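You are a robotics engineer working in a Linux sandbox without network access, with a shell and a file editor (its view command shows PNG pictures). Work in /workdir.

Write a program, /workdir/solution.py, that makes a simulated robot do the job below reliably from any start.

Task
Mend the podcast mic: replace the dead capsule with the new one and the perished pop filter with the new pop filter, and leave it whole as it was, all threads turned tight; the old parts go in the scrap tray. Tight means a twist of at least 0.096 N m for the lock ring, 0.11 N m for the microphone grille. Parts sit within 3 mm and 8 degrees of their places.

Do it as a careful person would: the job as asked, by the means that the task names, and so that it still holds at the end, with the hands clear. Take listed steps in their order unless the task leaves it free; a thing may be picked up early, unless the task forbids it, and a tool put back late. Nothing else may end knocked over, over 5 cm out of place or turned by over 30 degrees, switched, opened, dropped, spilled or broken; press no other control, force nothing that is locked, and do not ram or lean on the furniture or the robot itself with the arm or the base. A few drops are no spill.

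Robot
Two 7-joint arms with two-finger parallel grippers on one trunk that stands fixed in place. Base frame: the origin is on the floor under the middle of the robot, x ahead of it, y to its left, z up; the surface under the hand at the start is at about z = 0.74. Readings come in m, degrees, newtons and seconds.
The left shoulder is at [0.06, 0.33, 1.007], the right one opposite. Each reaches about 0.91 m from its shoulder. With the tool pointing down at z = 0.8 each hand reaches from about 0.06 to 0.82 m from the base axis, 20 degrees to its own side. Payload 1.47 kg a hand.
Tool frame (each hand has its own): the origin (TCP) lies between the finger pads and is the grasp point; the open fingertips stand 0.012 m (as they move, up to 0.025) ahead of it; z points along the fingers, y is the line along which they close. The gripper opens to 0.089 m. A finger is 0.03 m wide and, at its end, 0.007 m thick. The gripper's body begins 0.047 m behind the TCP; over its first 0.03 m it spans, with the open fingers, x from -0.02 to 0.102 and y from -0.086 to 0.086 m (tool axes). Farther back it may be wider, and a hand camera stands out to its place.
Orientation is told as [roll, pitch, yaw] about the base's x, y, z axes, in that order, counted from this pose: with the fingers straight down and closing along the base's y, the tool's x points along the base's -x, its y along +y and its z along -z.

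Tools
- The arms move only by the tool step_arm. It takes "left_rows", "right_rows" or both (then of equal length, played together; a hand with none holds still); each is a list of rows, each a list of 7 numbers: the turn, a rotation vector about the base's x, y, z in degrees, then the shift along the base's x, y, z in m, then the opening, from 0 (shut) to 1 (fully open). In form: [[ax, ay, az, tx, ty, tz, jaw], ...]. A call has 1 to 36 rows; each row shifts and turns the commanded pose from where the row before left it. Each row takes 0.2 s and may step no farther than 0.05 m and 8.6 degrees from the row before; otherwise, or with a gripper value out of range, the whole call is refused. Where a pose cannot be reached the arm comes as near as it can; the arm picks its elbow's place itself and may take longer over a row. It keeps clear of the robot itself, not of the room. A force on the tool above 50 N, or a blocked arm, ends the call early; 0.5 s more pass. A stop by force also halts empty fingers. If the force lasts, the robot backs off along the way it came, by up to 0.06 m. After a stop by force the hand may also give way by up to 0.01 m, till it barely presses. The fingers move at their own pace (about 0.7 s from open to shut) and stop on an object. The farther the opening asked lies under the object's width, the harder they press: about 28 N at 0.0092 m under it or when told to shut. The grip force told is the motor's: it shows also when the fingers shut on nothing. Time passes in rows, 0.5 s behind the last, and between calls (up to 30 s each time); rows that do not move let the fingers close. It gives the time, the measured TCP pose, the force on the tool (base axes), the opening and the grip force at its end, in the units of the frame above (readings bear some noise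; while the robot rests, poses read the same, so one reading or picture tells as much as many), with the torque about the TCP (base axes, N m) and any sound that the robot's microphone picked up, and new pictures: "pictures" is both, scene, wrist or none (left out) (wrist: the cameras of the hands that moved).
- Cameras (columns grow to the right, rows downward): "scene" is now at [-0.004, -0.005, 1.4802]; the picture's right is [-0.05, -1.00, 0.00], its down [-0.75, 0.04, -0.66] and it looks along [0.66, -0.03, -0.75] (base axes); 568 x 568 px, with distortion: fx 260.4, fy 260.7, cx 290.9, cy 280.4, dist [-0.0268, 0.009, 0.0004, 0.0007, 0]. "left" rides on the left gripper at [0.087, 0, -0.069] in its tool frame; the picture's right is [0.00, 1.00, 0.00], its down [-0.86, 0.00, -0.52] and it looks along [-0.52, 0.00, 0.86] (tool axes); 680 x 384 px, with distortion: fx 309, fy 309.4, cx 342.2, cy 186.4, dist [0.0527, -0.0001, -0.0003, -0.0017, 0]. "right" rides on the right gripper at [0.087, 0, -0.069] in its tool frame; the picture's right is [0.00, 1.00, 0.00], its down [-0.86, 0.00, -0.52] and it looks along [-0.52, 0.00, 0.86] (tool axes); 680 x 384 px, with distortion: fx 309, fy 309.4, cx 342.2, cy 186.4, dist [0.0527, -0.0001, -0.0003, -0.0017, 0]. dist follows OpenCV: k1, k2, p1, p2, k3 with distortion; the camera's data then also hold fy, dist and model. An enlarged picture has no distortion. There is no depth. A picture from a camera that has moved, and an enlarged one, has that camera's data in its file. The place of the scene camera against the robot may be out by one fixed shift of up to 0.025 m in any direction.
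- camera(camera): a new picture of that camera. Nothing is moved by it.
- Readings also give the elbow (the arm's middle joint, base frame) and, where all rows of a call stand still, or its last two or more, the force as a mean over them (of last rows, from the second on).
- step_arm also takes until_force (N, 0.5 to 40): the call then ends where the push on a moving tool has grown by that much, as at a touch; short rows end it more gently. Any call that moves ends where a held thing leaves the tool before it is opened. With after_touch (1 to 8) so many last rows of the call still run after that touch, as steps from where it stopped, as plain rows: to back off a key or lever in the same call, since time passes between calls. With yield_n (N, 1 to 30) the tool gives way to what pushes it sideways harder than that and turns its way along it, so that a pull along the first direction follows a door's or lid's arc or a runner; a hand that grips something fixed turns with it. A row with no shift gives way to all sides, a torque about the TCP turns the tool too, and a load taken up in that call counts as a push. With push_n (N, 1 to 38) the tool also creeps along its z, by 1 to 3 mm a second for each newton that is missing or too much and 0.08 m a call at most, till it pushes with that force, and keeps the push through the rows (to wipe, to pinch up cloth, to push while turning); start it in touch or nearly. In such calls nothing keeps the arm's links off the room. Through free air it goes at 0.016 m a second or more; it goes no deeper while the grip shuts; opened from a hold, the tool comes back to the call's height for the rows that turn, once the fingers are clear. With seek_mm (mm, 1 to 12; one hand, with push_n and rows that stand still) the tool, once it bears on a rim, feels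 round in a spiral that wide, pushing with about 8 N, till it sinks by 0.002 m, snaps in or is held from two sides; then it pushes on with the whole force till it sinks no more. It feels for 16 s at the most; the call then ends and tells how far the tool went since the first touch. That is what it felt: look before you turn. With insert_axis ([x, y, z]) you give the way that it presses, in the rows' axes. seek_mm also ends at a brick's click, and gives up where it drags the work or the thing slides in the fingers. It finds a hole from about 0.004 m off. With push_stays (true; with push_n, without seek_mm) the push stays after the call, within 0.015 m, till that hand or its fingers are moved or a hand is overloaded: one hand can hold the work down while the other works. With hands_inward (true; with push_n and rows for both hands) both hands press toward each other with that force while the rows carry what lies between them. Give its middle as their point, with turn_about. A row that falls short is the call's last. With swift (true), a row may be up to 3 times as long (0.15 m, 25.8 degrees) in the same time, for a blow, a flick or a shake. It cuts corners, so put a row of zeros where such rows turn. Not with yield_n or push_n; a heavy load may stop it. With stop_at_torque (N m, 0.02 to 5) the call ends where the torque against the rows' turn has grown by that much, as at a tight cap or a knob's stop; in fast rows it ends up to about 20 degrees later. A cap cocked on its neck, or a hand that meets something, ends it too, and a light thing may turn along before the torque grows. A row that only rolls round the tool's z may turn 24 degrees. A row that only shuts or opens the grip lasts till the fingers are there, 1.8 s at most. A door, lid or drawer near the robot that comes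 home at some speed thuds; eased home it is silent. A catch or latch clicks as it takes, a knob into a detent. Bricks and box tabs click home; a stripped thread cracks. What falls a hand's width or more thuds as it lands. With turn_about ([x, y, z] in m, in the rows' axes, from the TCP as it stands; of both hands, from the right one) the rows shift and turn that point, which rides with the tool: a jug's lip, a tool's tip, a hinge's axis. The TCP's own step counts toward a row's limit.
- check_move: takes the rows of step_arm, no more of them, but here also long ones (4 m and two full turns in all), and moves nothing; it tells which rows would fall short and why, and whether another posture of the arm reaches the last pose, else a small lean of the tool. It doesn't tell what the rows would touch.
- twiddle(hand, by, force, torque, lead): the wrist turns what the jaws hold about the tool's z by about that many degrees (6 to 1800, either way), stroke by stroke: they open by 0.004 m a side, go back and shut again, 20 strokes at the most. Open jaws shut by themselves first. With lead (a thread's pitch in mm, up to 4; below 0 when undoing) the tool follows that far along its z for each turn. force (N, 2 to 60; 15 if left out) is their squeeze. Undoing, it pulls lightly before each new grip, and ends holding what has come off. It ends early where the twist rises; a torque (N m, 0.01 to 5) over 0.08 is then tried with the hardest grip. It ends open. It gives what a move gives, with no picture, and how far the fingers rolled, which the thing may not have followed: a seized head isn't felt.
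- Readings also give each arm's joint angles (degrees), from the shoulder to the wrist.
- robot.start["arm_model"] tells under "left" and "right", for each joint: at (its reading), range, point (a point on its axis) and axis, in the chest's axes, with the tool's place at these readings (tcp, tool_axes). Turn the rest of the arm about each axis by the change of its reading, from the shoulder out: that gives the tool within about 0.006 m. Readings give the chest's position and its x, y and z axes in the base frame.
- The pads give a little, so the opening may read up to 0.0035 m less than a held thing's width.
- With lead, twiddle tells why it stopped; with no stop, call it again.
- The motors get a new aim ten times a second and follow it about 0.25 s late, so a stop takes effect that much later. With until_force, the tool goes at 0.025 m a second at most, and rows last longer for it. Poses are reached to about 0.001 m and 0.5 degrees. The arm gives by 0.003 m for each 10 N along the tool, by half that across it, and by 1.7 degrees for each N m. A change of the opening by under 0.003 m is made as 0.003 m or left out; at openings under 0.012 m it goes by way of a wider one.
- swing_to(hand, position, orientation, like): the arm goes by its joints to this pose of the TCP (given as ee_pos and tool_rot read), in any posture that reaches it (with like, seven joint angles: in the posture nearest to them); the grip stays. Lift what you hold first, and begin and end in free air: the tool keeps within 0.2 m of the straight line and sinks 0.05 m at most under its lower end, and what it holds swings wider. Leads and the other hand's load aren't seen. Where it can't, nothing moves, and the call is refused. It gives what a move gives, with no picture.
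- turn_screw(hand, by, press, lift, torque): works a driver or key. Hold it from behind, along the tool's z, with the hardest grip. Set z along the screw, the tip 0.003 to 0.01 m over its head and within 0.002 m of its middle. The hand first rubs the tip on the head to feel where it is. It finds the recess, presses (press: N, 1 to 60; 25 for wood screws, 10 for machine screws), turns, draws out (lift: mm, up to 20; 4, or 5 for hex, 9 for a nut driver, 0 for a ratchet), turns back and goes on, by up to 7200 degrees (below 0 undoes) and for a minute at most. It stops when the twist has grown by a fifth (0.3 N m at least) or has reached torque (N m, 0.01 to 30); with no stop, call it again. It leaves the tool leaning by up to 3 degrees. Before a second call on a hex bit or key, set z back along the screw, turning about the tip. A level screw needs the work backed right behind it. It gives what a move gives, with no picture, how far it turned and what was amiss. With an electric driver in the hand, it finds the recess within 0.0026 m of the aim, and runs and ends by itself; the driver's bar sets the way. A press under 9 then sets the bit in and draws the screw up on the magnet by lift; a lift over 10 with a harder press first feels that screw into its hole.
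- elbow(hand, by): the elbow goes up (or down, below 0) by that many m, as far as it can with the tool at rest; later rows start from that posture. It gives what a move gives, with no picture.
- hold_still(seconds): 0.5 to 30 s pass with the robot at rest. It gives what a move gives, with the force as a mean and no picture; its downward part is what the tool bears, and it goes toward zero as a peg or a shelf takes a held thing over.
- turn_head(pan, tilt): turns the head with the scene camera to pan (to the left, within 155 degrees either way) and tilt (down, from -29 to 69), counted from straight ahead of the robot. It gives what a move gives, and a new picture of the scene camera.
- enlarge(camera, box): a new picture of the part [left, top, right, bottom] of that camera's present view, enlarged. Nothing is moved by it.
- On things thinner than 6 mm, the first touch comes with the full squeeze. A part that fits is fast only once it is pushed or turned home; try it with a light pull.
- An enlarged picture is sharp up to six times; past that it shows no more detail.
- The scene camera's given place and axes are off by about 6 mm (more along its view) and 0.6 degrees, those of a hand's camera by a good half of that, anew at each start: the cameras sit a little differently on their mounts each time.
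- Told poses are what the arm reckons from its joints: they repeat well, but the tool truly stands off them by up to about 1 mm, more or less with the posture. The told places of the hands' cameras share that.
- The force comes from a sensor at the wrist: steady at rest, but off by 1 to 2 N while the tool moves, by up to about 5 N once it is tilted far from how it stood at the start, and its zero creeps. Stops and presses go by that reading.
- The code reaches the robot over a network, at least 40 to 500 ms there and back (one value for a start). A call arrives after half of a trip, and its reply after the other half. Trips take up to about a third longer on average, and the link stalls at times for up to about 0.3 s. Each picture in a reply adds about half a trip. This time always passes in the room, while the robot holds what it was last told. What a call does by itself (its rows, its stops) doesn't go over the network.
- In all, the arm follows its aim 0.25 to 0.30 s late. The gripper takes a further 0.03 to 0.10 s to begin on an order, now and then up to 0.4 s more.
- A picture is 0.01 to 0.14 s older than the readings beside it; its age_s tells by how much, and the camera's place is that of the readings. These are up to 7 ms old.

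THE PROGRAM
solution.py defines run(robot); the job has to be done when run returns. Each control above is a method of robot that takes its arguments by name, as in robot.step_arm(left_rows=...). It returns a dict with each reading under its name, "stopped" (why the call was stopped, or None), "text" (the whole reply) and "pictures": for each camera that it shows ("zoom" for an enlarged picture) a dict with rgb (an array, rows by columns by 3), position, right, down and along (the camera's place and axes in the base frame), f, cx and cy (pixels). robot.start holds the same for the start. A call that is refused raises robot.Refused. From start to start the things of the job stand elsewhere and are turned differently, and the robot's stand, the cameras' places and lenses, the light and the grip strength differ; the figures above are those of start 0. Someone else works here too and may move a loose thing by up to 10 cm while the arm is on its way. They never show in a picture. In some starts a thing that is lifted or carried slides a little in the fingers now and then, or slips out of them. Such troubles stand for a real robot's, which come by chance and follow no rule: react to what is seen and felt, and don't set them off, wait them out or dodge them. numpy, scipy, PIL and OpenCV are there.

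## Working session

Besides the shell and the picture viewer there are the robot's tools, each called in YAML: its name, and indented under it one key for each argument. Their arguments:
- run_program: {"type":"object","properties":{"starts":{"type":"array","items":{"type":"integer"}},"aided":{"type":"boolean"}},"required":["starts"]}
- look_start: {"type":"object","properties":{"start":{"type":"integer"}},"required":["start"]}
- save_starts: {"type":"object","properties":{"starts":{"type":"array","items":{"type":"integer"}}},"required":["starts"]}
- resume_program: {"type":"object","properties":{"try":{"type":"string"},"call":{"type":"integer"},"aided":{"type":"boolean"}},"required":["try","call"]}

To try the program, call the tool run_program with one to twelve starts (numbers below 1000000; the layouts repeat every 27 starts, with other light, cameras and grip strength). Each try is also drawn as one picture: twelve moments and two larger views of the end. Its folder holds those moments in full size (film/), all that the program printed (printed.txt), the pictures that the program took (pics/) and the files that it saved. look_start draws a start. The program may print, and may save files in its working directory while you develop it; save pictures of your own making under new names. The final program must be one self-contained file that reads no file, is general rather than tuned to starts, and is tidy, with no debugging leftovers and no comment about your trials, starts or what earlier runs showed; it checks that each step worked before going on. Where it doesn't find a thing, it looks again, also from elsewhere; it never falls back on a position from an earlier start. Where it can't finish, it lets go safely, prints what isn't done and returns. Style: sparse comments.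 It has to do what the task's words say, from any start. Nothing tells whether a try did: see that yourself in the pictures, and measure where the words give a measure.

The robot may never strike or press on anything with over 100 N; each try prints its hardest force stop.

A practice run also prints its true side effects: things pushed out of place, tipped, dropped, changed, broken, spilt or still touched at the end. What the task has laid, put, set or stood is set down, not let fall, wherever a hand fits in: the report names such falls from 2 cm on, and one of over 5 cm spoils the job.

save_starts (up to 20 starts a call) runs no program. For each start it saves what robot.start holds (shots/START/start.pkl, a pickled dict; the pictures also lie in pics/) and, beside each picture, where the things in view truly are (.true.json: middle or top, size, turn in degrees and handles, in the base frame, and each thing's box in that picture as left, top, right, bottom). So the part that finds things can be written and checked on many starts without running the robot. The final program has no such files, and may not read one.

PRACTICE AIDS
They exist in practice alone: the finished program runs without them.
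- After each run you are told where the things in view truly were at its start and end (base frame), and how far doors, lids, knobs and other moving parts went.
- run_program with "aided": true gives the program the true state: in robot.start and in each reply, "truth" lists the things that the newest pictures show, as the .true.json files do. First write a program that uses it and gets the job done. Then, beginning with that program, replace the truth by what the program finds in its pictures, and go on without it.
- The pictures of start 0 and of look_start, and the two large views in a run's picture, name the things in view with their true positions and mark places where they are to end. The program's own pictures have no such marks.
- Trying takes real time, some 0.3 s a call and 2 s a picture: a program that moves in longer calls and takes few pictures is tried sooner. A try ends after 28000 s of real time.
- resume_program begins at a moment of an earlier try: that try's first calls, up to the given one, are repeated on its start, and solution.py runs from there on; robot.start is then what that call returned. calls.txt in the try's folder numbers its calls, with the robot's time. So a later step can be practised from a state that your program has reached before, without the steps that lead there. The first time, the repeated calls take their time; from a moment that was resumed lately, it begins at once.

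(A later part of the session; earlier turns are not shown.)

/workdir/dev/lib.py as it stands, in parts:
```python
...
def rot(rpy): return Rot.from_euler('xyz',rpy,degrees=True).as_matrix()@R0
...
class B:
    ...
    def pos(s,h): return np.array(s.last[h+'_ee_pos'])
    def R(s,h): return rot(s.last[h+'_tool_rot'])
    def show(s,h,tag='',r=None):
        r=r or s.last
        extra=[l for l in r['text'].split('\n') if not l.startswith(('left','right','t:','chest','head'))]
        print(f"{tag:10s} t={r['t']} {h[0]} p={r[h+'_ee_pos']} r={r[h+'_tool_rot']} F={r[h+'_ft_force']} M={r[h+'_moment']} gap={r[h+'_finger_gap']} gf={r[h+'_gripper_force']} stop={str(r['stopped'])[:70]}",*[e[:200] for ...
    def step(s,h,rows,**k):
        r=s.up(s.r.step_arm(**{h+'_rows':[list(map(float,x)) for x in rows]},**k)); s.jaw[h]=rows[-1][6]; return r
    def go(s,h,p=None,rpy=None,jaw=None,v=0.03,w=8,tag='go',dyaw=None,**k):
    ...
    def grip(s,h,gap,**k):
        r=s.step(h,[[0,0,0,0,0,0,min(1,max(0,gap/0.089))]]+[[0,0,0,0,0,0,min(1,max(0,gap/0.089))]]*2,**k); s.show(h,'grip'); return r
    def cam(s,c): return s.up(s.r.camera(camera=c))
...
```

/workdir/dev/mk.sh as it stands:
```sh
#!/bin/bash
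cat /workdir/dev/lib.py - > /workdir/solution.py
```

resume_program:
  try: "015_start4"
  call: 227
  aided: true

```text
start 4: the program ran to its end; ended at 604 s after 7 calls; force stops 0; side effects: none; picture: runs/016_start4/film.png
truly, at the start (base frame, m): podcast mic middle [0.617, 0.027, 0.795], turned -50.0 degrees; new capsule middle [0.57, -0.252, 0.765], turned -18.0 degrees; new pop filter middle [0.658, -0.184, 0.755], turned 150.0 degrees; foam windshield middle [0.617, 0.027, 0.875], turned -50.0 degrees; microphone grille middle [0.617, 0.027, 0.86], turned -50.0 degrees; scrap top [0.613, 0.298, 0.744], turned -123.0 degrees; scrap tray middle [0.613, 0.298, 0.752], turned -123.0 degrees; spares board middle [0.597, -0.279, 0.745], turned -91.0 degrees
truly, at the end (base frame, m): podcast mic middle [0.617, 0.027, 0.795], turned -50.0 degrees; new capsule middle [0.618, 0.027, 0.855], turned 45.0 degrees; damping ring middle [0.618, 0.027, 0.857], turned 20.0 degrees; resonator cap middle [0.451, 0.021, 0.745], turned -45.0 degrees; new pop filter middle [0.658, -0.184, 0.755], turned 150.0 degrees; foam windshield middle [0.451, -0.081, 0.768], turned -51.0 degrees; lock ring middle [0.617, 0.026, 0.865], turned 65.0 degrees; microphone grille middle [0.452, -0.179, 0.773], turned 45.0 degrees; dead capsule middle [0.529, 0.14, 0.759], turned -49.0 degrees; perished pop filter middle [0.449, 0.101, 0.749], turned -44.0 degrees; scrap top [0.613, 0.298, 0.744], turned -123.0 degrees; microphone leaflet middle [0.887, 0.017, 0.873], turned -100.0 degrees; scrap tray middle [0.613, 0.298, 0.752], turned -123.0 degrees; spares board middle [0.597, -0.279, 0.745], turned -91.0 degrees
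start      t=469.8 r p=[0.6172, 0.0274, 0.8911] r=[-0.1, -0.1, 0.1] F=[-0.1, -0.3, 0.2] M=[0.01, 0.01, 0.0] gap=0.034 gf=25.0 stop=stopped in row 11 (right hand): the force on the tool changed by as mu
seek       t=474.6 r p=[0.6178, 0.029, 0.8854] r=[-0.4, 0.3, -0.1] F=[-0.5, -0.4, -0.1] M=[0.01, 0.01, -0.01] gap=0.034 gf=25.3 stop=stopped in row 3 (right hand): it sank and bears again, or is held fro the right tool went since the first touch: [0.0004, 0.0016, -0.0055]
stopped in row 3 (right hand): it sank and bears again, or is held from two sides; the commanded pose is now the measured one
{'name': 'lock ring', 'centre': [0.618, 0.029, 0.867], 'size': [0.035, 0.035, 0.021], 'yaw': 14.0, 'tilt': 0, 'foot_top_z': [0.856, 0.877]} {'name': 'podcast mic', 'centre': [0.617, 0.027, 0.795], 'size': [0.132, 0.132, 0.11], 'yaw': -50.0, 'tilt': 0, 'foot_top_z': [0.74, 0.85]}
twiddle    t=540.8 r p=[0.6174, 0.0275, 0.8865] r=[0.2, 0.6, 49.9] F=[-0.3, -0.2, -0.6] M=[0.04, -0.03, 0.0] gap=0.0512 gf=0.1 stop=None fingers rolled: 1210.0 strokes: 7
{'name': 'lock ring', 'centre': [0.618, 0.029, 0.865], 'size': [0.035, 0.035, 0.021], 'yaw': -114.0, 'tilt': 13, 'foot_top_z': [0.85, 0.88]} {'name': 'podcast mic', 'centre': [0.617, 0.027, 0.795], 'size': [0.132, 0.132, 0.11], 'yaw': -50.0, 'tilt': 0, 'foot_top_z': [0.74, 0.85]}
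twiddle    t=603.6 r p=[0.6185, 0.0267, 0.8867] r=[0.6, 0.7, 49.4] F=[-0.3, 0.1, -0.6] M=[-0.01, -0.04, 0.0] gap=0.0512 gf=0.1 stop=None fingers rolled: 900.0 strokes: 6
{'name': 'lock ring', 'centre': [0.617, 0.026, 0.865], 'size': [0.035, 0.035, 0.021], 'yaw': 65.0, 'tilt': 11, 'foot_top_z': [0.851, 0.879]} {'name': 'podcast mic', 'centre': [0.617, 0.027, 0.795], 'size': [0.132, 0.132, 0.11], 'yaw': -50.0, 'tilt': 0, 'foot_top_z': [0.74, 0.85]}
 0.1, -0.6]
right_mean force: [-0.2, -0.01, -0.59]
right_moment: [-0.01, -0.04, 0.0]
right_finger_gap: 0.0512
right_gripper_force: 0.1
right_joint angles: [43.5, 45.6, -18.4, 65.6, 14.1, 71.7, 156.3]
right_elbow: [0.248, -0.1739, 1.1761]
chest position: [0.0, 0.0001, 1.0069]
chest axes: [[1.0, 0.0, 0.0], [0.0, 1.0, 0.0], [0.0, 0.0, 1.0]]
head pan, tilt: [6.5, 48.0]
fingers rolled: 900.0
strokes: 6
```

```bash
cd /workdir; tail -6 runs/016*/calls.txt; head -5 runs/016*/printed.txt
```

```text
229 474.9 s camera
230 475.3 s enlarge
231 540.8 s twiddle
232 541.2 s camera
233 603.6 s twiddle
234 603.9 s camera
start      t=469.8 r p=[0.6172, 0.0274, 0.8911] r=[-0.1, -0.1, 0.1] F=[-0.1, -0.3, 0.2] M=[0.01, 0.01, 0.0] gap=0.034 gf=25.0 stop=stopped in row 11 (right hand): the force on the tool changed by as mu
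seek       t=474.6 r p=[0.6178, 0.029, 0.8854] r=[-0.4, 0.3, -0.1] F=[-0.5, -0.4, -0.1] M=[0.01, 0.01, -0.01] gap=0.034 gf=25.3 stop=stopped in row 3 (right hand): it sank and bears again, or is held fro the right tool went since the first touch: [0.0004, 0.0016, -0.0055]
stopped in row 3 (right hand): it sank and bears again, or is held from two sides; the commanded pose is now the measured one
{'name': 'lock ring', 'centre': [0.618, 0.029, 0.867], 'size': [0.035, 0.035, 0.021], 'yaw': 14.0, 'tilt': 0, 'foot_top_z': [0.856, 0.877]} {'name': 'podcast mic', 'centre': [0.617, 0.027, 0.795], 'size': [0.132, 0.132, 0.11], 'yaw': -50.0, 'tilt': 0, 'foot_top_z': [0.74, 0.85]}
twiddle    t=540.8 r p=[0.6174, 0.0275, 0.8865] r=[0.2, 0.6, 49.9] F=[-0.3, -0.2, -0.6] M=[0.04, -0.03, 0.0] gap=0.0512 gf=0.1 stop=None fingers rolled: 1210.0 strokes: 7
```

```bash
cd /workdir; dev/mk.sh <<'EOF'
def run(robot):
    b=B(robot); h='right'
    m=np.array([0.6172,0.0272])
    b.grip(h,0.04); j=b.jaw[h]; Z=[0,0,0,0,0,0,j]
    cmd=b.pos(h)
    def f(v): return np.round(np.array(v)*1000,1)
    for d,n in [((0,0,-0.01),2),((0.001,0,0),1),((0.0005,0,0),1),((-0.0005,0,0),1),((-0.001,0,0),1),((0,0.0005,0),1),((0,-0.0005,0),1),((0,-0.0005,0),1),((0.02,0,0),2),((-0.02,0,0),2),((0,0.02,0),2),((0,-0.02,0),2),((0,0,0.03),3),((0,0,-0.03),3)]:
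        cmd=cmd+d
        b.step(h,[[0,0,0,*(np.array(d)/n),j]]*n); e1=b.pos(h)-cmd
        b.step(h,[Z]); e2=b.pos(h)-cmd
        b.step(h,[Z]); e3=b.pos(h)-cmd
        print(d,f(e1),f(e2),f(e3),b.last['t'])
    for yaw in (0,-90,-180,-90,0):
        dy=yaw-(b.last[h+'_tool_rot'][2]+270)%360+270
        b.go(h,[*m,0.862],dyaw=dy,tag='at') if abs(dy)<5 else (b.go(h,dyaw=dy,w=22,tag='at'))
        b.grip(h,0.018)
        b.grip(h,0.04)
EOF
```

```text
(no output)
```

resume_program:
  try: "014_start4"
  call: 191
  aided: true

```text
start 4: the program ran to its end; ended at 472 s after 58 calls; force stops 0; side effects: none; picture: runs/017_start4/film.png
truly, at the start (base frame, m): podcast mic middle [0.617, 0.027, 0.795], turned -50.0 degrees; new capsule middle [0.57, -0.252, 0.765], turned -18.0 degrees; new pop filter middle [0.658, -0.184, 0.755], turned 150.0 degrees; foam windshield middle [0.617, 0.027, 0.875], turned -50.0 degrees; microphone grille middle [0.617, 0.027, 0.86], turned -50.0 degrees; scrap top [0.613, 0.298, 0.744], turned -123.0 degrees; scrap tray middle [0.613, 0.298, 0.752], turned -123.0 degrees; spares board middle [0.597, -0.279, 0.745], turned -91.0 degrees
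truly, at the end (base frame, m): podcast mic middle [0.617, 0.027, 0.795], turned -50.0 degrees; new capsule middle [0.57, -0.252, 0.765], turned -18.0 degrees; damping ring middle [0.52, 0.061, 0.744], turned -49.0 degrees; resonator cap middle [0.451, 0.021, 0.745], turned -45.0 degrees; new pop filter middle [0.658, -0.184, 0.755], turned 150.0 degrees; foam windshield middle [0.451, -0.081, 0.768], turned -51.0 degrees; lock ring middle [0.52, -0.039, 0.75], turned 15.0 degrees; microphone grille middle [0.452, -0.179, 0.773], turned 45.0 degrees; dead capsule middle [0.529, 0.14, 0.759], turned -49.0 degrees; perished pop filter middle [0.449, 0.101, 0.749], turned -44.0 degrees; scrap top [0.613, 0.298, 0.744], turned -123.0 degrees; microphone leaflet middle [0.887, 0.017, 0.873], turned -100.0 degrees; scrap tray middle [0.613, 0.298, 0.752], turned -123.0 degrees; spares board middle [0.597, -0.279, 0.745], turned -91.0 degrees
[0.3 0.3 0.2] [0.3 0.3 0.2] 425.6
(0.02, 0, 0) [ 0.2  0.3 -0.1] [ 0.4  0.3 -0.2] [ 0.4  0.3 -0.1] 429.0
(-0.02, 0, 0) [ 0.2  0.1 -0.5] [ 0.3  0.2 -0.6] [ 0.3  0.2 -0.5] 432.2
(0, 0.02, 0) [ 0.3 -1.  -1. ] [ 0.2 -0.8 -0.5] [ 0.2 -0.8 -0.6] 435.5
(0, -0.02, 0) [-0.2  0.  -0.1] [ 0.  -0.2 -0.2] [-0.1 -0.1 -0.2] 438.8
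(0, 0, 0.03) [ 0.2  0.2 -0.7] [ 0.4  0.2 -0.6] [ 0.4  0.3 -0.5] 442.3
(0, 0, -0.03) [ 0.7 -0.3 -0.3] [ 0.3  0.1 -0.2] [ 0.3  0.1 -0.2] 445.7
at         t=446.8 r p=[0.6178, 0.0268, 0.8626] r=[0.3, 0.0, -0.2] F=[-0.1, -0.6, -0.3] M=[0.09, 0.0, 0.0] gap=0.0403 gf=0.1 stop=None
grip       t=449.0 r p=[0.6173, 0.0268, 0.8617] r=[0.3, 0.1, -0.1] F=[-0.1, 0.0, -0.6] M=[0.22, 0.02, -0.06] gap=0.0279 gf=25.8 stop=None
grip       t=450.6 r p=[0.6173, 0.0268, 0.8617] r=[0.3, 0.1, -0.1] F=[0.0, -0.2, -0.6] M=[0.02, 0.02, -0.01] gap=0.0397 gf=0.1 stop=None
at         t=452.4 r p=[0.617, 0.0275, 0.8618] r=[0.2, 0.1, -89.9] F=[0.1, -0.3, -0.4] M=[0.04, 0.01, 0.0] gap=0.0397 gf=0.2 stop=None
grip       t=454.2 r p=[0.6171, 0.0271, 0.8617] r=[0.2, 0.1, -89.8] F=[-1.0, -0.9, 0.3] M=[0.02, 0.08, 0.04] gap=0.0279 gf=28.3 stop=None
grip       t=456.0 r p=[0.6171, 0.0271, 0.8617] r=[0.2, 0.1, -89.9] F=[0.2, -0.4, -0.5] M=[0.06, 0.03, 0.0] gap=0.0397 gf=0.1 stop=None
at         t=457.8 r p=[0.6174, 0.0267, 0.8621] r=[0.0, 0.0, 180.0] F=[0.1, -0.4, -0.5] M=[0.05, 0.03, 0.0] gap=0.0397 gf=0.0 stop=None
grip       t=459.4 r p=[0.617, 0.027, 0.8622] r=[0.0, 0.0, 180.0] F=[0.2, -0.6, -0.5] M=[0.17, 0.05, 0.03] gap=0.0279 gf=27.9 stop=None
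grip       t=461.0 r p=[0.617, 0.027, 0.8622] r=[0.0, 0.0, 179.9] F=[-0.2, -0.3, -0.5] M=[0.05, -0.01, 0.0] gap=0.0397 gf=0.1 stop=None
at         t=462.9 r p=[0.6169, 0.0273, 0.8621] r=[0.2, 0.1, -89.6] F=[0.3, -0.2, -0.4] M=[0.03, 0.06, 0.0] gap=0.0397 gf=0.1 stop=None
grip       t=464.7 r p=[0.617, 0.0269, 0.8619] r=[0.2, 0.1, -90.0] F=[0.1, 0.6, -0.2] M=[0.09, -0.19, -0.17] gap=0.0279 gf=28.1 stop=None
grip       t=466.3 r p=[0.617, 0.0269, 0.8619] r=[0.1, 0.1, -90.0] F=[0.2, -0.3, -0.6] M=[0.03, 0.04, 0.0] gap=0.0397 gf=0.1 stop=None
at         t=468.1 r p=[0.617, 0.0268, 0.8623] r=[0.3, -0.1, 0.4] F=[0.0, -0.1, -0.3] M=[0.02, 0.01, 0.0] gap=0.0397 gf=0.0 stop=None
grip       t=469.8 r p=[0.6169, 0.0269, 0.8622] r=[0.3, -0.1, 0.1] F=[0.1, -0.2, -0.2] M=[-0.13, 0.0, -0.02] gap=0.0279 gf=28.0 stop=None
grip       t=471.4 r p=[0.6169, 0.0269, 0.8622] r=[0.3, -0.1, 0.1] F=[0.2, -0.2, -0.4] M=[0.03, 0.04, 0.0] gap=0.0397 gf=0.1 stop=None
```

```bash
cd /workdir; head -19 runs/017*/printed.txt
```

```text
grip       t=400.8 r p=[0.617, 0.0277, 0.8976] r=[0.3, 0.1, -0.2] F=[-0.2, -0.4, -0.4] M=[0.07, -0.02, 0.0] gap=0.0403 gf=0.1 stop=None
(0, 0, -0.01) [ 0.3  0.2 -0.1] [0.4 0.  0.1] [0.4 0.  0. ] 404.0
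(0.001, 0, 0) [ 0.3  0.  -0.1] [0.4 0.1 0.1] [0.4 0.  0. ] 407.1
(0.0005, 0, 0) [-0.1  0.   0. ] [-0.1  0.1  0. ] [-0.1  0.1  0. ] 410.2
(-0.0005, 0, 0) [0.4 0.1 0.1] [0.4 0.  0. ] [0.4 0.  0. ] 413.3
(-0.001, 0, 0) [ 0.3 -0.2  0.3] [ 0.3 -0.1  0.1] [ 0.3 -0.2  0.2] 416.4
(0, 0.0005, 0) [ 0.3 -0.7  0.2] [ 0.3 -0.7  0.2] [ 0.3 -0.7  0.1] 419.4
(0, -0.0005, 0) [ 0.3 -0.2  0.1] [ 0.3 -0.2  0.1] [ 0.3 -0.2  0.1] 422.5
(0, -0.0005, 0) [0.3 0.3 0.2] [0.3 0.3 0.2] [0.3 0.3 0.2] 425.6
(0.02, 0, 0) [ 0.2  0.3 -0.1] [ 0.4  0.3 -0.2] [ 0.4  0.3 -0.1] 429.0
(-0.02, 0, 0) [ 0.2  0.1 -0.5] [ 0.3  0.2 -0.6] [ 0.3  0.2 -0.5] 432.2
(0, 0.02, 0) [ 0.3 -1.  -1. ] [ 0.2 -0.8 -0.5] [ 0.2 -0.8 -0.6] 435.5
(0, -0.02, 0) [-0.2  0.  -0.1] [ 0.  -0.2 -0.2] [-0.1 -0.1 -0.2] 438.8
(0, 0, 0.03) [ 0.2  0.2 -0.7] [ 0.4  0.2 -0.6] [ 0.4  0.3 -0.5] 442.3
(0, 0, -0.03) [ 0.7 -0.3 -0.3] [ 0.3  0.1 -0.2] [ 0.3  0.1 -0.2] 445.7
at         t=446.8 r p=[0.6178, 0.0268, 0.8626] r=[0.3, 0.0, -0.2] F=[-0.1, -0.6, -0.3] M=[0.09, 0.0, 0.0] gap=0.0403 gf=0.1 stop=None
grip       t=449.0 r p=[0.6173, 0.0268, 0.8617] r=[0.3, 0.1, -0.1] F=[-0.1, 0.0, -0.6] M=[0.22, 0.02, -0.06] gap=0.0279 gf=25.8 stop=None
grip       t=450.6 r p=[0.6173, 0.0268, 0.8617] r=[0.3, 0.1, -0.1] F=[0.0, -0.2, -0.6] M=[0.02, 0.02, -0.01] gap=0.0397 gf=0.1 stop=None
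at         t=452.4 r p=[0.617, 0.0275, 0.8618] r=[0.2, 0.1, -89.9] F=[0.1, -0.3, -0.4] M=[0.04, 0.01, 0.0] gap=0.0397 gf=0.2 stop=None
```

```bash
cd /workdir; cat >> dev/lib.py <<'EOF'
    def exact(s,h,p,rpy=(0,0,0),**k):
        p=np.array(p,float)
        for dz in (0.003,0.0015,0):
            rv=Rot.from_matrix(rot(rpy)@s.R(h).T).as_rotvec(degrees=True); d=p+[0,0,dz]-s.pos(h)
            n=max(1,int(np.ceil(max(np.linalg.norm(d)/0.03,np.linalg.norm(rv)/8))))
            s.step(h,[[*(rv/n),*(d/n),s.jaw[h]]]*n+[[0]*6+[s.jaw[h]]])
    def pick2(s,h,p,z,gap,op=0.55,up=0.93):
        s.go(h,[*s.pos(h)[:2],up],tag='')
        s.go(h,[*p,up],[0,0,-90],jaw=op,w=8,tag=''); s.exact(h,[*p,z],[0,0,-90]); s.grip(h,gap); x=s.pos(h)[0]; s.grip(h,op*0.089); s.go(h,dyaw=90,w=22,tag='')
        s.exact(h,[x,p[1],z]); s.grip(h,gap); off=x-s.pos(h)[0]; s.go(h,[*p,up],tag='picked'); print('off',off); return off
EOF
dev/mk.sh <<'EOF'
def run(robot):
    b=B(robot); h='right'
    m=np.array([0.6170,0.0269])
    def test(name,off,z0,z1,offs,f=3):
        b.go(h,[*m,0.93],tag='')
        for o in offs:
            c=m+np.array(o)/1000-[off,0]
            b.exact(h,[*c,z0]); a=b.pos(h)
            n=int((z0-z1+0.002)/0.003)+1
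            r=b.step(h,[[0,0,0,0,0,-(z0-z1+0.002)/n,b.jaw[h]]]*n,until_force=f)
            e=b.pos(h)
            print('T',name,o,'start',np.round((a[:2]+[off,0]-m)*1000,1),'end',np.round((e[:2]+[off,0]-m)*1000,1),'high %.1f'%((e[2]-z1)*1000),r[h+'_ft_force'],r[h+'_moment'],r['t'])
            if o is offs[-1]: break
            b.step(h,[[0,0,0,0,0,(z0-e[2]+0.003)/3,b.jaw[h]]]*3)
        b.grip(h,0.045); b.cam(h); print('T',b.truth['podcast mic']['centre'])
    O=[(0.5,0),(1,0),(1.5,0),(0,-1),(0,-1.5),(-2,0),(0,0)]
    off=b.pick2(h,[0.570,-0.252],0.792,0.012); test('capsule',off,0.899,0.882,O)
    off=b.pick2(h,[0.5203,0.0607],0.7672,0.022); test('green',off,0.904,0.8803,O)
    off=b.pick2(h,[0.52,-0.04],0.769,0.026); test('lock',off,0.906,0.877,[(0,0),(0.5,0),(1,0),(0,-0.5),(0,-1),(-1.5,0),(0,0)])
EOF
```

```text
(no output)
```

resume_program:
  try: "014_start4"
  call: 191
  aided: true

```text
start 4: the program ran to its end; ended at 585 s after 120 calls; force stops 0; side effects: none; picture: runs/018_start4/film.png
truly, at the start (base frame, m): podcast mic middle [0.617, 0.027, 0.795], turned -50.0 degrees; new capsule middle [0.57, -0.252, 0.765], turned -18.0 degrees; new pop filter middle [0.658, -0.184, 0.755], turned 150.0 degrees; foam windshield middle [0.617, 0.027, 0.875], turned -50.0 degrees; microphone grille middle [0.617, 0.027, 0.86], turned -50.0 degrees; scrap top [0.613, 0.298, 0.744], turned -123.0 degrees; scrap tray middle [0.613, 0.298, 0.752], turned -123.0 degrees; spares board middle [0.597, -0.279, 0.745], turned -91.0 degrees
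truly, at the end (base frame, m): podcast mic middle [0.617, 0.027, 0.795], turned -50.0 degrees; new capsule middle [0.617, 0.028, 0.855], turned -18.0 degrees; damping ring middle [0.617, 0.028, 0.857], turned -44.0 degrees; resonator cap middle [0.451, 0.021, 0.745], turned -45.0 degrees; new pop filter middle [0.658, -0.184, 0.755], turned 150.0 degrees; foam windshield middle [0.451, -0.081, 0.768], turned -51.0 degrees; lock ring middle [0.617, 0.027, 0.858], turned 15.0 degrees; microphone grille middle [0.452, -0.179, 0.773], turned 45.0 degrees; dead capsule middle [0.529, 0.14, 0.759], turned -49.0 degrees; perished pop filter middle [0.449, 0.101, 0.749], turned -44.0 degrees; scrap top [0.613, 0.298, 0.744], turned -123.0 degrees; microphone leaflet middle [0.887, 0.017, 0.873], turned -100.0 degrees; scrap tray middle [0.613, 0.298, 0.752], turned -123.0 degrees; spares board middle [0.597, -0.279, 0.745], turned -91.0 degrees
 r=[0.2, 0.1, 0.2] F=[0.0, -0.1, -0.7] M=[0.02, 0.01, 0.0] gap=0.0269 gf=17.0 stop=None
off 0.00029999999999996696
           t=498.4 r p=[0.6175, 0.0277, 0.9292] r=[0.2, 0.1, 0.3] F=[0.0, 0.0, -0.8] M=[0.0, 0.01, -0.01] gap=0.0269 gf=16.9 stop=None
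T green (0.5, 0) start [ 0.4 -0.8] end [ 1.1 -0.1] high -0.5 [0.0, -0.5, -0.1] [0.06, 0.02, 0.0] 504.9
T green (1, 0) start [ 1.3 -0.2] end [ 1.2 -0.3] high -0.4 [0.1, -0.2, -0.1] [0.01, 0.02, 0.0] 512.9
T green (1.5, 0) start [ 1.3 -0.3] end [ 0.9 -0.4] high 0.1 [-0.3, -0.3, -0.2] [0.04, 0.0, 0.0] 520.9
T green (0, -1) start [ 0.3 -1.3] end [-0.7 -1.3] high 20.6 [-0.1, -0.1, -0.6] [0.02, -0.01, 0.0] 527.5
T green (0, -1.5) start [ 0.4 -0.8] end [ 0.5 -0.9] high 0.0 [-0.3, -0.2, 0.2] [0.04, -0.01, 0.0] 535.5
T green (-2, 0) start [-1.4  0. ] end [-1.4  0.5] high 20.8 [0.1, -0.2, 0.1] [0.03, -0.03, 0.0] 542.0
T green (0, 0) start [0.3 0.7] end [0.3 0.5] high 19.1 [0.1, -0.2, -0.7] [0.04, 0.02, 0.0] 550.3
grip       t=551.9 r p=[0.6169, 0.0276, 0.8996] r=[0.0, -0.1, 0.0] F=[0.0, -0.2, -0.6] M=[0.04, 0.01, 0.0] gap=0.0451 gf=0.1 stop=None
T [0.617, 0.027, 0.795]
           t=553.5 r p=[0.6171, 0.028, 0.9307] r=[0.0, -0.1, 0.0] F=[-0.2, -0.3, -0.5] M=[0.04, -0.01, 0.0] gap=0.0451 gf=0.0 stop=None
           t=556.8 r p=[0.5203, -0.0411, 0.9283] r=[0.1, 0.1, -89.9] F=[-0.3, 0.1, -1.0] M=[-0.01, -0.02, 0.0] gap=0.0491 gf=0.0 stop=None
grip       t=563.2 r p=[0.52, -0.0397, 0.7693] r=[0.4, 0.0, -90.3] F=[0.1, -0.1, -0.6] M=[0.02, 0.03, 0.0] gap=0.0336 gf=25.0 stop=None
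grip       t=564.9 r p=[0.52, -0.0397, 0.7693] r=[0.4, 0.0, -90.3] F=[-0.2, -0.3, -0.5] M=[0.04, -0.02, 0.0] gap=0.0491 gf=0.0 stop=None
           t=566.7 r p=[0.5203, -0.0392, 0.7694] r=[0.2, 0.0, -0.2] F=[0.2, 0.1, -0.4] M=[0.01, 0.04, -0.01] gap=0.0491 gf=0.1 stop=None
grip       t=572.2 r p=[0.5199, -0.0404, 0.7686] r=[0.2, 0.0, 0.0] F=[-0.1, -0.2, -0.3] M=[0.02, -0.01, 0.0] gap=0.0336 gf=24.9 stop=None
picked     t=574.3 r p=[0.52, -0.0401, 0.9303] r=[0.2, 0.1, 0.0] F=[0.0, -0.3, -1.1] M=[0.05, 0.0, 0.0] gap=0.0336 gf=25.9 stop=None
off 9.999999999998899e-05
           t=575.9 r p=[0.6177, 0.0268, 0.9294] r=[0.1, 0.1, 0.0] F=[0.0, -0.1, -0.5] M=[0.02, -0.02, 0.0] gap=0.0336 gf=24.8 stop=None
T lock (0, 0) start [-0.5  0.6] end [0.  0.1] high -1.1 [0.1, -0.1, -0.1] [0.03, -0.03, -0.02] 582.9
grip       t=584.6 r p=[0.6169, 0.027, 0.8759] r=[0.1, 0.0, 0.0] F=[-0.5, -0.2, -0.6] M=[0.03, -0.07, 0.0] gap=0.0451 gf=0.0 stop=None
T [0.617, 0.027, 0.795]
```

```bash
cd /workdir; grep -E "^(T|off)" runs/018*/printed.txt | head -18; tail -3 runs/018*/calls.txt
```

```text
off -0.00010000000000010001
T capsule (0.5, 0) start [-0.   0.1] end [0.6 0.5] high -0.8 [-0.2, -0.6, 0.9] [0.02, 0.02, 0.01] 429.6
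T capsule (1, 0) start [ 0.8 -0.1] end [0.7 0.5] high -0.9 [-0.2, -0.5, 0.0] [0.04, 0.0, 0.0] 437.2
T capsule (1.5, 0) start [1.7 0.1] end [0.9 0.5] high 11.5 [-0.2, -0.3, -0.2] [0.03, 0.06, 0.0] 444.0
T capsule (0, -1) start [ 0.3 -1. ] end [ 0.8 -0.3] high -0.7 [-0.3, -0.1, 2.0] [0.03, -0.01, 0.0] 451.4
T capsule (0, -1.5) start [-0.6 -1.4] end [ 0.4 -0.6] high 9.4 [1.3, 1.8, -1.2] [0.12, -0.04, -0.01] 458.2
T capsule (-2, 0) start [-1.9  0.2] end [-0.6 -0.1] high 11.4 [2.5, 0.3, -1.3] [0.07, -0.11, 0.0] 465.0
T capsule (0, 0) start [ 0.3 -0.1] end [-0.1  0.5] high -1.0 [0.7, -0.2, 1.3] [0.05, 0.02, 0.0] 472.3
T [0.617, 0.027, 0.795]
off 0.00029999999999996696
T green (0.5, 0) start [ 0.4 -0.8] end [ 1.1 -0.1] high -0.5 [0.0, -0.5, -0.1] [0.06, 0.02, 0.0] 504.9
T green (1, 0) start [ 1.3 -0.2] end [ 1.2 -0.3] high -0.4 [0.1, -0.2, -0.1] [0.01, 0.02, 0.0] 512.9
T green (1.5, 0) start [ 1.3 -0.3] end [ 0.9 -0.4] high 0.1 [-0.3, -0.3, -0.2] [0.04, 0.0, 0.0] 520.9
T green (0, -1) start [ 0.3 -1.3] end [-0.7 -1.3] high 20.6 [-0.1, -0.1, -0.6] [0.02, -0.01, 0.0] 527.5
T green (0, -1.5) start [ 0.4 -0.8] end [ 0.5 -0.9] high 0.0 [-0.3, -0.2, 0.2] [0.04, -0.01, 0.0] 535.5
T green (-2, 0) start [-1.4  0. ] end [-1.4  0.5] high 20.8 [0.1, -0.2, 0.1] [0.03, -0.03, 0.0] 542.0
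T green (0, 0) start [0.3 0.7] end [0.3 0.5] high 19.1 [0.1, -0.2, -0.7] [0.04, 0.02, 0.0] 550.3
T [0.617, 0.027, 0.795]
309 582.9 s step_arm
310 584.6 s step_arm
311 584.9 s camera
```

```bash
cd /workdir
dev/mk.sh <<'EOF'
def run(robot):
    b=B(robot); h='right'
    m=np.array([0.6170,0.0269])
    def allow(): return b.last[h+" joints allow a turn about the tool's z of"]
    def roll(deg,j,lead=0,w=24,**k):
        n=int(np.ceil(abs(deg)/w)); return b.step(h,[[0,0,deg/n,0,0,lead*deg/n/360,j]]*n,**k)
    b.exact(h,[*m,0.8759]); 
    roll(45,0.5)
    for s in range(6):
        b.step(h,[[0]*6+[0.028/0.089]]); b.show(h,'shut'); print(allow(),b.last[h+'_joint angles'])
        r=roll(-300,0.028/0.089,0.00125,stop_at_torque=0.06); b.show(h,'turn'); print(allow(),b.last[h+'_joint angles'])
        if r['stopped']: break
        b.step(h,[[0]*6+[0.5]])
        roll(300,0.5); b.show(h,'back')
    b.cam(h); print('T',b.truth['lock ring'],b.truth['podcast mic'])
    b.step(h,[[0]*6+[0.5]]*2); b.show(h,'open')
    y=b.last[h+'_tool_rot'][2]; y=y-360 if y>50 else y
    roll(40-y,0.5); b.step(h,[[0]*6+[0.5]]*3); b.show(h,'zero')
    b.step(h,[[0]*6+[0.02/0.089]]*3); b.show(h,'shut')
    for i in range(20):
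        b.step(h,[[0,0,-3,0,0,0,0.02/0.089]]+[[0]*6+[0.02/0.089]]*2); b.show(h,'tight')
        if i%4==3: b.cam(h); print('T',b.truth['lock ring']['yaw'],b.truth['lock ring']['centre'],b.truth['podcast mic']['yaw'])
EOF
```

```text
(no output)
```

resume_program:
  try: "018_start4"
  call: 311
  aided: true

```text
start 4: the program ran to its end; ended at 633 s after 36 calls; force stops 0; side effects: mc ring is still touched; picture: runs/019_start4/film.png
truly, at the start (base frame, m): podcast mic middle [0.617, 0.027, 0.795], turned -50.0 degrees; new capsule middle [0.57, -0.252, 0.765], turned -18.0 degrees; new pop filter middle [0.658, -0.184, 0.755], turned 150.0 degrees; foam windshield middle [0.617, 0.027, 0.875], turned -50.0 degrees; microphone grille middle [0.617, 0.027, 0.86], turned -50.0 degrees; scrap top [0.613, 0.298, 0.744], turned -123.0 degrees; scrap tray middle [0.613, 0.298, 0.752], turned -123.0 degrees; spares board middle [0.597, -0.279, 0.745], turned -91.0 degrees
truly, at the end (base frame, m): podcast mic middle [0.617, 0.027, 0.795], turned -50.0 degrees; new capsule middle [0.617, 0.028, 0.855], turned -18.0 degrees; damping ring middle [0.617, 0.028, 0.857], turned -44.0 degrees; resonator cap middle [0.451, 0.021, 0.745], turned -45.0 degrees; new pop filter middle [0.658, -0.184, 0.755], turned 150.0 degrees; foam windshield middle [0.451, -0.081, 0.768], turned -51.0 degrees; lock ring middle [0.617, 0.027, 0.857], turned -176.0 degrees; microphone grille middle [0.452, -0.179, 0.773], turned 45.0 degrees; dead capsule middle [0.529, 0.14, 0.759], turned -49.0 degrees; perished pop filter middle [0.449, 0.101, 0.749], turned -44.0 degrees; scrap top [0.613, 0.298, 0.744], turned -123.0 degrees; microphone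 leaflet middle [0.887, 0.017, 0.873], turned -100.0 degrees; scrap tray middle [0.613, 0.298, 0.752], turned -123.0 degrees; spares board middle [0.597, -0.279, 0.745], turned -91.0 degrees
 27.9] F=[0.0, -0.2, -0.6] M=[0.04, -0.01, 0.01] gap=0.0349 gf=27.9 stop=None
T -128.0 [0.617, 0.027, 0.858] -50.0
tight      t=609.5 r p=[0.6172, 0.0272, 0.8757] r=[-0.3, -0.2, 25.2] F=[0.0, -0.2, -0.5] M=[0.02, 0.0, 0.01] gap=0.0349 gf=27.5 stop=None
tight      t=610.9 r p=[0.6172, 0.0271, 0.8757] r=[-0.3, -0.2, 22.2] F=[-0.1, 0.0, -0.4] M=[0.02, -0.01, 0.0] gap=0.0349 gf=27.6 stop=None
tight      t=612.3 r p=[0.6172, 0.0271, 0.8757] r=[-0.3, -0.2, 18.9] F=[-0.1, -0.2, -0.5] M=[0.01, -0.02, 0.01] gap=0.0349 gf=28.0 stop=None
tight      t=613.7 r p=[0.6172, 0.0271, 0.8757] r=[-0.3, -0.2, 16.0] F=[0.0, -0.4, -0.6] M=[0.02, -0.01, 0.02] gap=0.0349 gf=27.9 stop=None
T -140.0 [0.617, 0.027, 0.858] -50.0
tight      t=615.6 r p=[0.6172, 0.0271, 0.8756] r=[-0.3, -0.2, 12.8] F=[-0.1, -0.1, -0.5] M=[0.02, 0.01, 0.0] gap=0.0349 gf=27.4 stop=None
tight      t=617.0 r p=[0.6172, 0.0271, 0.8756] r=[-0.3, -0.2, 10.1] F=[-0.4, 0.1, -0.5] M=[0.02, -0.03, 0.01] gap=0.0349 gf=27.6 stop=None
tight      t=618.4 r p=[0.6172, 0.0271, 0.8756] r=[-0.3, -0.2, 7.1] F=[-0.3, -0.4, -0.5] M=[0.06, -0.03, 0.0] gap=0.0349 gf=27.7 stop=None
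tight      t=619.8 r p=[0.6172, 0.0271, 0.8756] r=[-0.3, -0.2, 4.2] F=[0.0, -0.3, -0.3] M=[0.02, 0.0, 0.02] gap=0.0349 gf=28.4 stop=None
T -152.0 [0.617, 0.027, 0.858] -50.0
tight      t=621.7 r p=[0.6172, 0.0271, 0.8756] r=[-0.3, -0.2, 1.0] F=[-0.4, 0.0, -0.6] M=[0.0, -0.04, 0.01] gap=0.0349 gf=27.8 stop=None
tight      t=623.1 r p=[0.6172, 0.0271, 0.8756] r=[-0.3, -0.2, -1.9] F=[-0.2, -0.1, -0.6] M=[0.02, -0.02, 0.01] gap=0.0349 gf=27.7 stop=None
tight      t=624.6 r p=[0.6172, 0.0271, 0.8756] r=[-0.3, -0.2, -5.1] F=[0.1, -0.3, -0.5] M=[0.02, -0.01, 0.01] gap=0.0349 gf=27.8 stop=None
tight      t=626.0 r p=[0.6172, 0.0271, 0.8756] r=[-0.3, -0.2, -8.1] F=[-0.5, 0.0, -0.5] M=[0.0, -0.07, -0.01] gap=0.0349 gf=27.9 stop=None
T -164.0 [0.617, 0.027, 0.858] -50.0
tight      t=627.9 r p=[0.6172, 0.0271, 0.8756] r=[-0.3, -0.2, -11.0] F=[-0.3, 0.1, -0.6] M=[0.04, -0.02, 0.02] gap=0.0349 gf=28.0 stop=None
tight      t=629.3 r p=[0.6172, 0.0271, 0.8756] r=[-0.3, -0.2, -14.0] F=[-0.3, -0.1, -0.5] M=[0.04, -0.04, -0.01] gap=0.0349 gf=27.2 stop=None
tight      t=630.8 r p=[0.6172, 0.0271, 0.8756] r=[-0.3, -0.2, -17.2] F=[0.3, -0.4, -0.7] M=[0.04, 0.02, 0.01] gap=0.0349 gf=28.0 stop=None
tight      t=632.2 r p=[0.6172, 0.0271, 0.8756] r=[-0.3, -0.2, -19.9] F=[-0.1, -0.1, -0.6] M=[0.01, -0.04, 0.0] gap=0.0349 gf=27.6 stop=None
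T -176.0 [0.617, 0.027, 0.857] -50.0
```

```bash
cd /workdir; head -42 runs/019*/printed.txt | cut -c1-190; tail -1 runs/019*/calls.txt
```

```text
shut       t=591.7 r p=[0.6167, 0.0269, 0.876] r=[-0.2, -0.2, 44.9] F=[-0.1, -0.3, -0.7] M=[0.06, -0.02, -0.01] gap=0.0349 gf=19.1 stop=None
[360.0, 0.0] [5.8, 52.2, 46.2, 68.1, -36.7, 73.7, -174.9]
turn       t=594.7 r p=[0.6172, 0.0275, 0.8757] r=[-0.3, -0.1, -85.6] F=[-0.4, 0.6, -0.9] M=[0.03, -0.02, 0.0] gap=0.0349 gf=19.8 stop=stopped in row 7 (right hand): the torque grew by the a
[250.0, -130.0] [18.1, 46.3, 23.7, 67.9, -17.9, 69.7, -52.9]
T {'name': 'lock ring', 'centre': [0.617, 0.027, 0.858], 'size': [0.035, 0.035, 0.021], 'yaw': -116.0, 'tilt': 0, 'foot_top_z': [0.847, 0.868]} {'name': 'podcast mic', 'centre': [0.617, 0.02
open       t=596.6 r p=[0.6172, 0.0275, 0.8757] r=[-0.3, -0.1, -85.6] F=[-0.3, -0.2, -0.5] M=[0.03, -0.04, 0.0] gap=0.0443 gf=0.0 stop=None
zero       t=600.2 r p=[0.617, 0.0274, 0.8756] r=[-0.3, -0.2, 40.1] F=[-0.1, -0.2, -0.6] M=[0.03, -0.01, -0.01] gap=0.0443 gf=0.0 stop=None
shut       t=601.8 r p=[0.6171, 0.0272, 0.8757] r=[-0.3, -0.2, 40.1] F=[0.5, -0.8, -0.4] M=[0.03, -0.01, 0.0] gap=0.0349 gf=27.7 stop=None
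tight      t=603.2 r p=[0.6171, 0.0272, 0.8757] r=[-0.3, -0.2, 37.2] F=[0.2, -0.2, -0.6] M=[-0.02, -0.03, 0.01] gap=0.0349 gf=27.4 stop=None
tight      t=604.7 r p=[0.6171, 0.0272, 0.8757] r=[-0.3, -0.2, 34.0] F=[0.1, -0.3, -0.6] M=[0.03, -0.02, -0.02] gap=0.0349 gf=28.5 stop=None
tight      t=606.1 r p=[0.6172, 0.0272, 0.8757] r=[-0.3, -0.2, 30.8] F=[-0.2, 0.0, -0.5] M=[0.03, -0.03, 0.01] gap=0.0349 gf=27.9 stop=None
tight      t=607.5 r p=[0.6172, 0.0272, 0.8757] r=[-0.3, -0.2, 27.9] F=[0.0, -0.2, -0.6] M=[0.04, -0.01, 0.01] gap=0.0349 gf=27.9 stop=None
T -128.0 [0.617, 0.027, 0.858] -50.0
tight      t=609.5 r p=[0.6172, 0.0272, 0.8757] r=[-0.3, -0.2, 25.2] F=[0.0, -0.2, -0.5] M=[0.02, 0.0, 0.01] gap=0.0349 gf=27.5 stop=None
tight      t=610.9 r p=[0.6172, 0.0271, 0.8757] r=[-0.3, -0.2, 22.2] F=[-0.1, 0.0, -0.4] M=[0.02, -0.01, 0.0] gap=0.0349 gf=27.6 stop=None
tight      t=612.3 r p=[0.6172, 0.0271, 0.8757] r=[-0.3, -0.2, 18.9] F=[-0.1, -0.2, -0.5] M=[0.01, -0.02, 0.01] gap=0.0349 gf=28.0 stop=None
tight      t=613.7 r p=[0.6172, 0.0271, 0.8757] r=[-0.3, -0.2, 16.0] F=[0.0, -0.4, -0.6] M=[0.02, -0.01, 0.02] gap=0.0349 gf=27.9 stop=None
T -140.0 [0.617, 0.027, 0.858] -50.0
tight      t=615.6 r p=[0.6172, 0.0271, 0.8756] r=[-0.3, -0.2, 12.8] F=[-0.1, -0.1, -0.5] M=[0.02, 0.01, 0.0] gap=0.0349 gf=27.4 stop=None
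tight      t=617.0 r p=[0.6172, 0.0271, 0.8756] r=[-0.3, -0.2, 10.1] F=[-0.4, 0.1, -0.5] M=[0.02, -0.03, 0.01] gap=0.0349 gf=27.6 stop=None
tight      t=618.4 r p=[0.6172, 0.0271, 0.8756] r=[-0.3, -0.2, 7.1] F=[-0.3, -0.4, -0.5] M=[0.06, -0.03, 0.0] gap=0.0349 gf=27.7 stop=None
tight      t=619.8 r p=[0.6172, 0.0271, 0.8756] r=[-0.3, -0.2, 4.2] F=[0.0, -0.3, -0.3] M=[0.02, 0.0, 0.02] gap=0.0349 gf=28.4 stop=None
T -152.0 [0.617, 0.027, 0.858] -50.0
tight      t=621.7 r p=[0.6172, 0.0271, 0.8756] r=[-0.3, -0.2, 1.0] F=[-0.4, 0.0, -0.6] M=[0.0, -0.04, 0.01] gap=0.0349 gf=27.8 stop=None
tight      t=623.1 r p=[0.6172, 0.0271, 0.8756] r=[-0.3, -0.2, -1.9] F=[-0.2, -0.1, -0.6] M=[0.02, -0.02, 0.01] gap=0.0349 gf=27.7 stop=None
tight      t=624.6 r p=[0.6172, 0.0271, 0.8756] r=[-0.3, -0.2, -5.1] F=[0.1, -0.3, -0.5] M=[0.02, -0.01, 0.01] gap=0.0349 gf=27.8 stop=None
tight      t=626.0 r p=[0.6172, 0.0271, 0.8756] r=[-0.3, -0.2, -8.1] F=[-0.5, 0.0, -0.5] M=[0.0, -0.07, -0.01] gap=0.0349 gf=27.9 stop=None
T -164.0 [0.617, 0.027, 0.858] -50.0
tight      t=627.9 r p=[0.6172, 0.0271, 0.8756] r=[-0.3, -0.2, -11.0] F=[-0.3, 0.1, -0.6] M=[0.04, -0.02, 0.02] gap=0.0349 gf=28.0 stop=None
tight      t=629.3 r p=[0.6172, 0.0271, 0.8756] r=[-0.3, -0.2, -14.0] F=[-0.3, -0.1, -0.5] M=[0.04, -0.04, -0.01] gap=0.0349 gf=27.2 stop=None
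tight      t=630.8 r p=[0.6172, 0.0271, 0.8756] r=[-0.3, -0.2, -17.2] F=[0.3, -0.4, -0.7] M=[0.04, 0.02, 0.01] gap=0.0349 gf=28.0 stop=None
tight      t=632.2 r p=[0.6172, 0.0271, 0.8756] r=[-0.3, -0.2, -19.9] F=[-0.1, -0.1, -0.6] M=[0.01, -0.04, 0.0] gap=0.0349 gf=27.6 stop=None
T -176.0 [0.617, 0.027, 0.857] -50.0
347 632.5 s camera
```

```bash
cd /workdir; cat > dev/exp_thread.py <<'EOF'
def run(robot):
    b=B(robot); h='right'
    m=np.array([0.6170,0.0269])
    def allow(): return b.last[h+" joints allow a turn about the tool's z of"]
    def roll(deg,j,lead=0,w=24,**k):
        n=int(np.ceil(abs(deg)/w)); return b.step(h,[[0,0,deg/n,0,0,lead*deg/n/360,j]]*n,**k)
    b.exact(h,[*m,0.8759]); 
    roll(40,0.5)
    for s in range(6):
        b.step(h,[[0]*6+[0.028/0.089]])
        r=roll(-300,0.028/0.089,0.00125,stop_at_torque=0.12); b.show(h,'turn'); print(allow(),b.last[h+'_joint angles'])
        b.cam(h); print('T',b.truth['lock ring']['yaw'],b.truth['lock ring']['foot_top_z'],b.truth['podcast mic']['yaw'])
        if r['stopped']: break
        b.step(h,[[0]*6+[0.5]])
        roll(300,0.5)
    b.step(h,[[0]*6+[0.5]]*2)
    y=b.last[h+'_tool_rot'][2]; y=y-360 if y>50 else y
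    roll(40-y,0.5); b.step(h,[[0]*6+[0.5]]*3); b.show(h,'zero')
    b.step(h,[[0]*6+[0.02/0.089]]*3); b.show(h,'shut')
    for i in range(16):
        r=b.step(h,[[0,0,-3,0,0,0,0.02/0.089]]+[[0]*6+[0.02/0.089]]*2); print(r[h+'_tool_rot'],r[h+'_moment'],r[h+'_ft_force'],[l for l in r['text'].split('\n') if 'sound' in l or 'hear' in l or 'mean m' in l])
        if i%4==3: b.cam(h); print('T',b.truth['lock ring']['yaw'],b.truth['lock ring']['centre'],b.truth['podcast mic']['yaw'])
EOF
dev/mk.sh < dev/exp_thread.py
```

```text
(no output)
```

resume_program:
  try: "018_start4"
  call: 311
  aided: true

```text
start 4: the program ran to its end; ended at 660 s after 46 calls; force stops 0; side effects: mc ring is still touched; picture: runs/020_start4/film.png
truly, at the start (base frame, m): podcast mic middle [0.617, 0.027, 0.795], turned -50.0 degrees; new capsule middle [0.57, -0.252, 0.765], turned -18.0 degrees; new pop filter middle [0.658, -0.184, 0.755], turned 150.0 degrees; foam windshield middle [0.617, 0.027, 0.875], turned -50.0 degrees; microphone grille middle [0.617, 0.027, 0.86], turned -50.0 degrees; scrap top [0.613, 0.298, 0.744], turned -123.0 degrees; scrap tray middle [0.613, 0.298, 0.752], turned -123.0 degrees; spares board middle [0.597, -0.279, 0.745], turned -91.0 degrees
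truly, at the end (base frame, m): podcast mic middle [0.617, 0.027, 0.795], turned -51.0 degrees; new capsule middle [0.617, 0.028, 0.855], turned -20.0 degrees; resonator cap middle [0.451, 0.021, 0.745], turned -45.0 degrees; new pop filter middle [0.658, -0.184, 0.755], turned 150.0 degrees; foam windshield middle [0.451, -0.081, 0.768], turned -51.0 degrees; lock ring middle [0.617, 0.027, 0.855], turned 12.0 degrees; microphone grille middle [0.452, -0.179, 0.773], turned 45.0 degrees; dead capsule middle [0.529, 0.14, 0.759], turned -49.0 degrees; perished pop filter middle [0.449, 0.101, 0.749], turned -44.0 degrees; scrap top [0.613, 0.298, 0.744], turned -123.0 degrees; microphone leaflet middle [0.887, 0.017, 0.873], turned -100.0 degrees; scrap tray middle [0.613, 0.298, 0.752], turned -123.0 degrees; spares board middle [0.597, -0.279, 0.745], turned -91.0 degrees
turn       t=596.0 r p=[0.6171, 0.0262, 0.8749] r=[-0.4, -0.1, 99.7] F=[2.6, 0.8, -0.5] M=[0.02, 0.03, 0.01] gap=0.0349 gf=16.8 stop=None
[70.0, -310.0] [37.6, 43.3, -7.7, 70.2, 5.7, 66.5, 110.1]
T 75.0 [0.847, 0.868] -50.0
turn       t=606.8 r p=[0.6171, 0.0261, 0.8738] r=[-0.3, 0.0, 99.7] F=[3.6, 1.6, -0.5] M=[0.04, 0.03, 0.01] gap=0.0349 gf=16.6 stop=None
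[70.0, -310.0] [37.0, 43.3, -6.8, 70.2, 4.9, 66.4, 110.4]
T 135.0 [0.846, 0.867] -50.0
turn       t=617.6 r p=[0.6171, 0.0267, 0.8721] r=[-0.2, -0.1, 99.8] F=[-0.4, 0.1, -0.3] M=[0.07, 0.01, -0.02] gap=0.0349 gf=16.7 stop=None
[70.0, -310.0] [36.0, 43.5, -5.3, 70.0, 4.0, 66.4, 110.8]
T -164.0 [0.845, 0.866] -50.0
turn       t=627.4 r p=[0.6165, 0.0265, 0.8714] r=[-0.4, 0.0, -155.3] F=[-0.1, 0.3, -0.7] M=[0.03, -0.01, 0.02] gap=0.0349 gf=17.2 stop=stopped in row 10 (right hand): the torque grew by the amount asked; t
[180.0, -200.0] [24.5, 44.1, 12.5, 69.9, -9.0, 66.8, 12.4]
T 28.0 [0.845, 0.866] -50.0
zero       t=633.3 r p=[0.6168, 0.0263, 0.8715] r=[-0.6, 0.1, 39.8] F=[-0.4, -0.2, -0.4] M=[0.03, -0.04, 0.0] gap=0.0443 gf=0.1 stop=None
shut       t=635.0 r p=[0.6165, 0.0267, 0.8715] r=[-0.6, 0.1, 39.9] F=[-1.2, 0.8, -0.7] M=[0.1, -0.01, 0.01] gap=0.034 gf=27.9 stop=None
[-0.6, 0.1, 36.9] [0.04, -0.03, -0.01] [-0.6, 0.3, -0.6] []
[-0.6, 0.1, 34.0] [0.05, -0.03, 0.01] [-0.6, 0.0, -0.6] []
[-0.5, 0.1, 31.1] [0.07, 0.03, 0.17] [0.0, -0.1, -0.6] []
[-0.4, 0.2, 28.3] [0.05, 0.02, 0.16] [0.1, 0.0, -0.5] []
T 16.0 [0.617, 0.027, 0.855] -50.0
[-0.3, 0.2, 25.3] [0.06, -0.02, 0.21] [0.0, -0.3, -0.4] []
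[-0.3, 0.3, 23.1] [0.02, -0.01, 0.55] [-0.1, -0.3, -0.5] []
[-0.2, 0.3, 19.8] [0.05, 0.03, 0.43] [0.1, -0.2, -0.4] []
[-0.2, 0.1, 16.5] [0.08, 0.0, 0.37] [0.3, -0.5, -0.5] []
T 13.0 [0.617, 0.027, 0.855] -50.0
[-0.2, 0.2, 13.4] [-0.01, -0.02, 0.33] [0.1, -0.2, -0.4] []
[-0.2, 0.3, 10.5] [0.06, -0.01, 0.3] [-0.1, -0.5, -0.6] []
[-0.3, 0.4, 7.0] [0.04, 0.03, 0.18] [-2.8, -0.6, 0.3] []
[-0.2, 0.2, 4.5] [0.05, -0.02, 0.18] [0.2, 0.2, -0.4] []
T 13.0 [0.617, 0.027, 0.855] -50.0
[-0.4, 0.3, 1.1] [0.18, 0.01, 0.05] [-0.4, -0.7, -0.3] []
[-0.3, 0.3, -1.1] [0.09, -0.03, 0.37] [-0.4, -0.9, -0.5] []
[-0.2, 0.4, -3.7] [0.07, 0.0, 0.6] [0.4, -0.4, -0.5] []
[-0.2, 0.4, -7.2] [0.16, -0.05, 0.53] [-0.6, 1.8, -0.8] []
T 12.0 [0.617, 0.027, 0.855] -51.0
```

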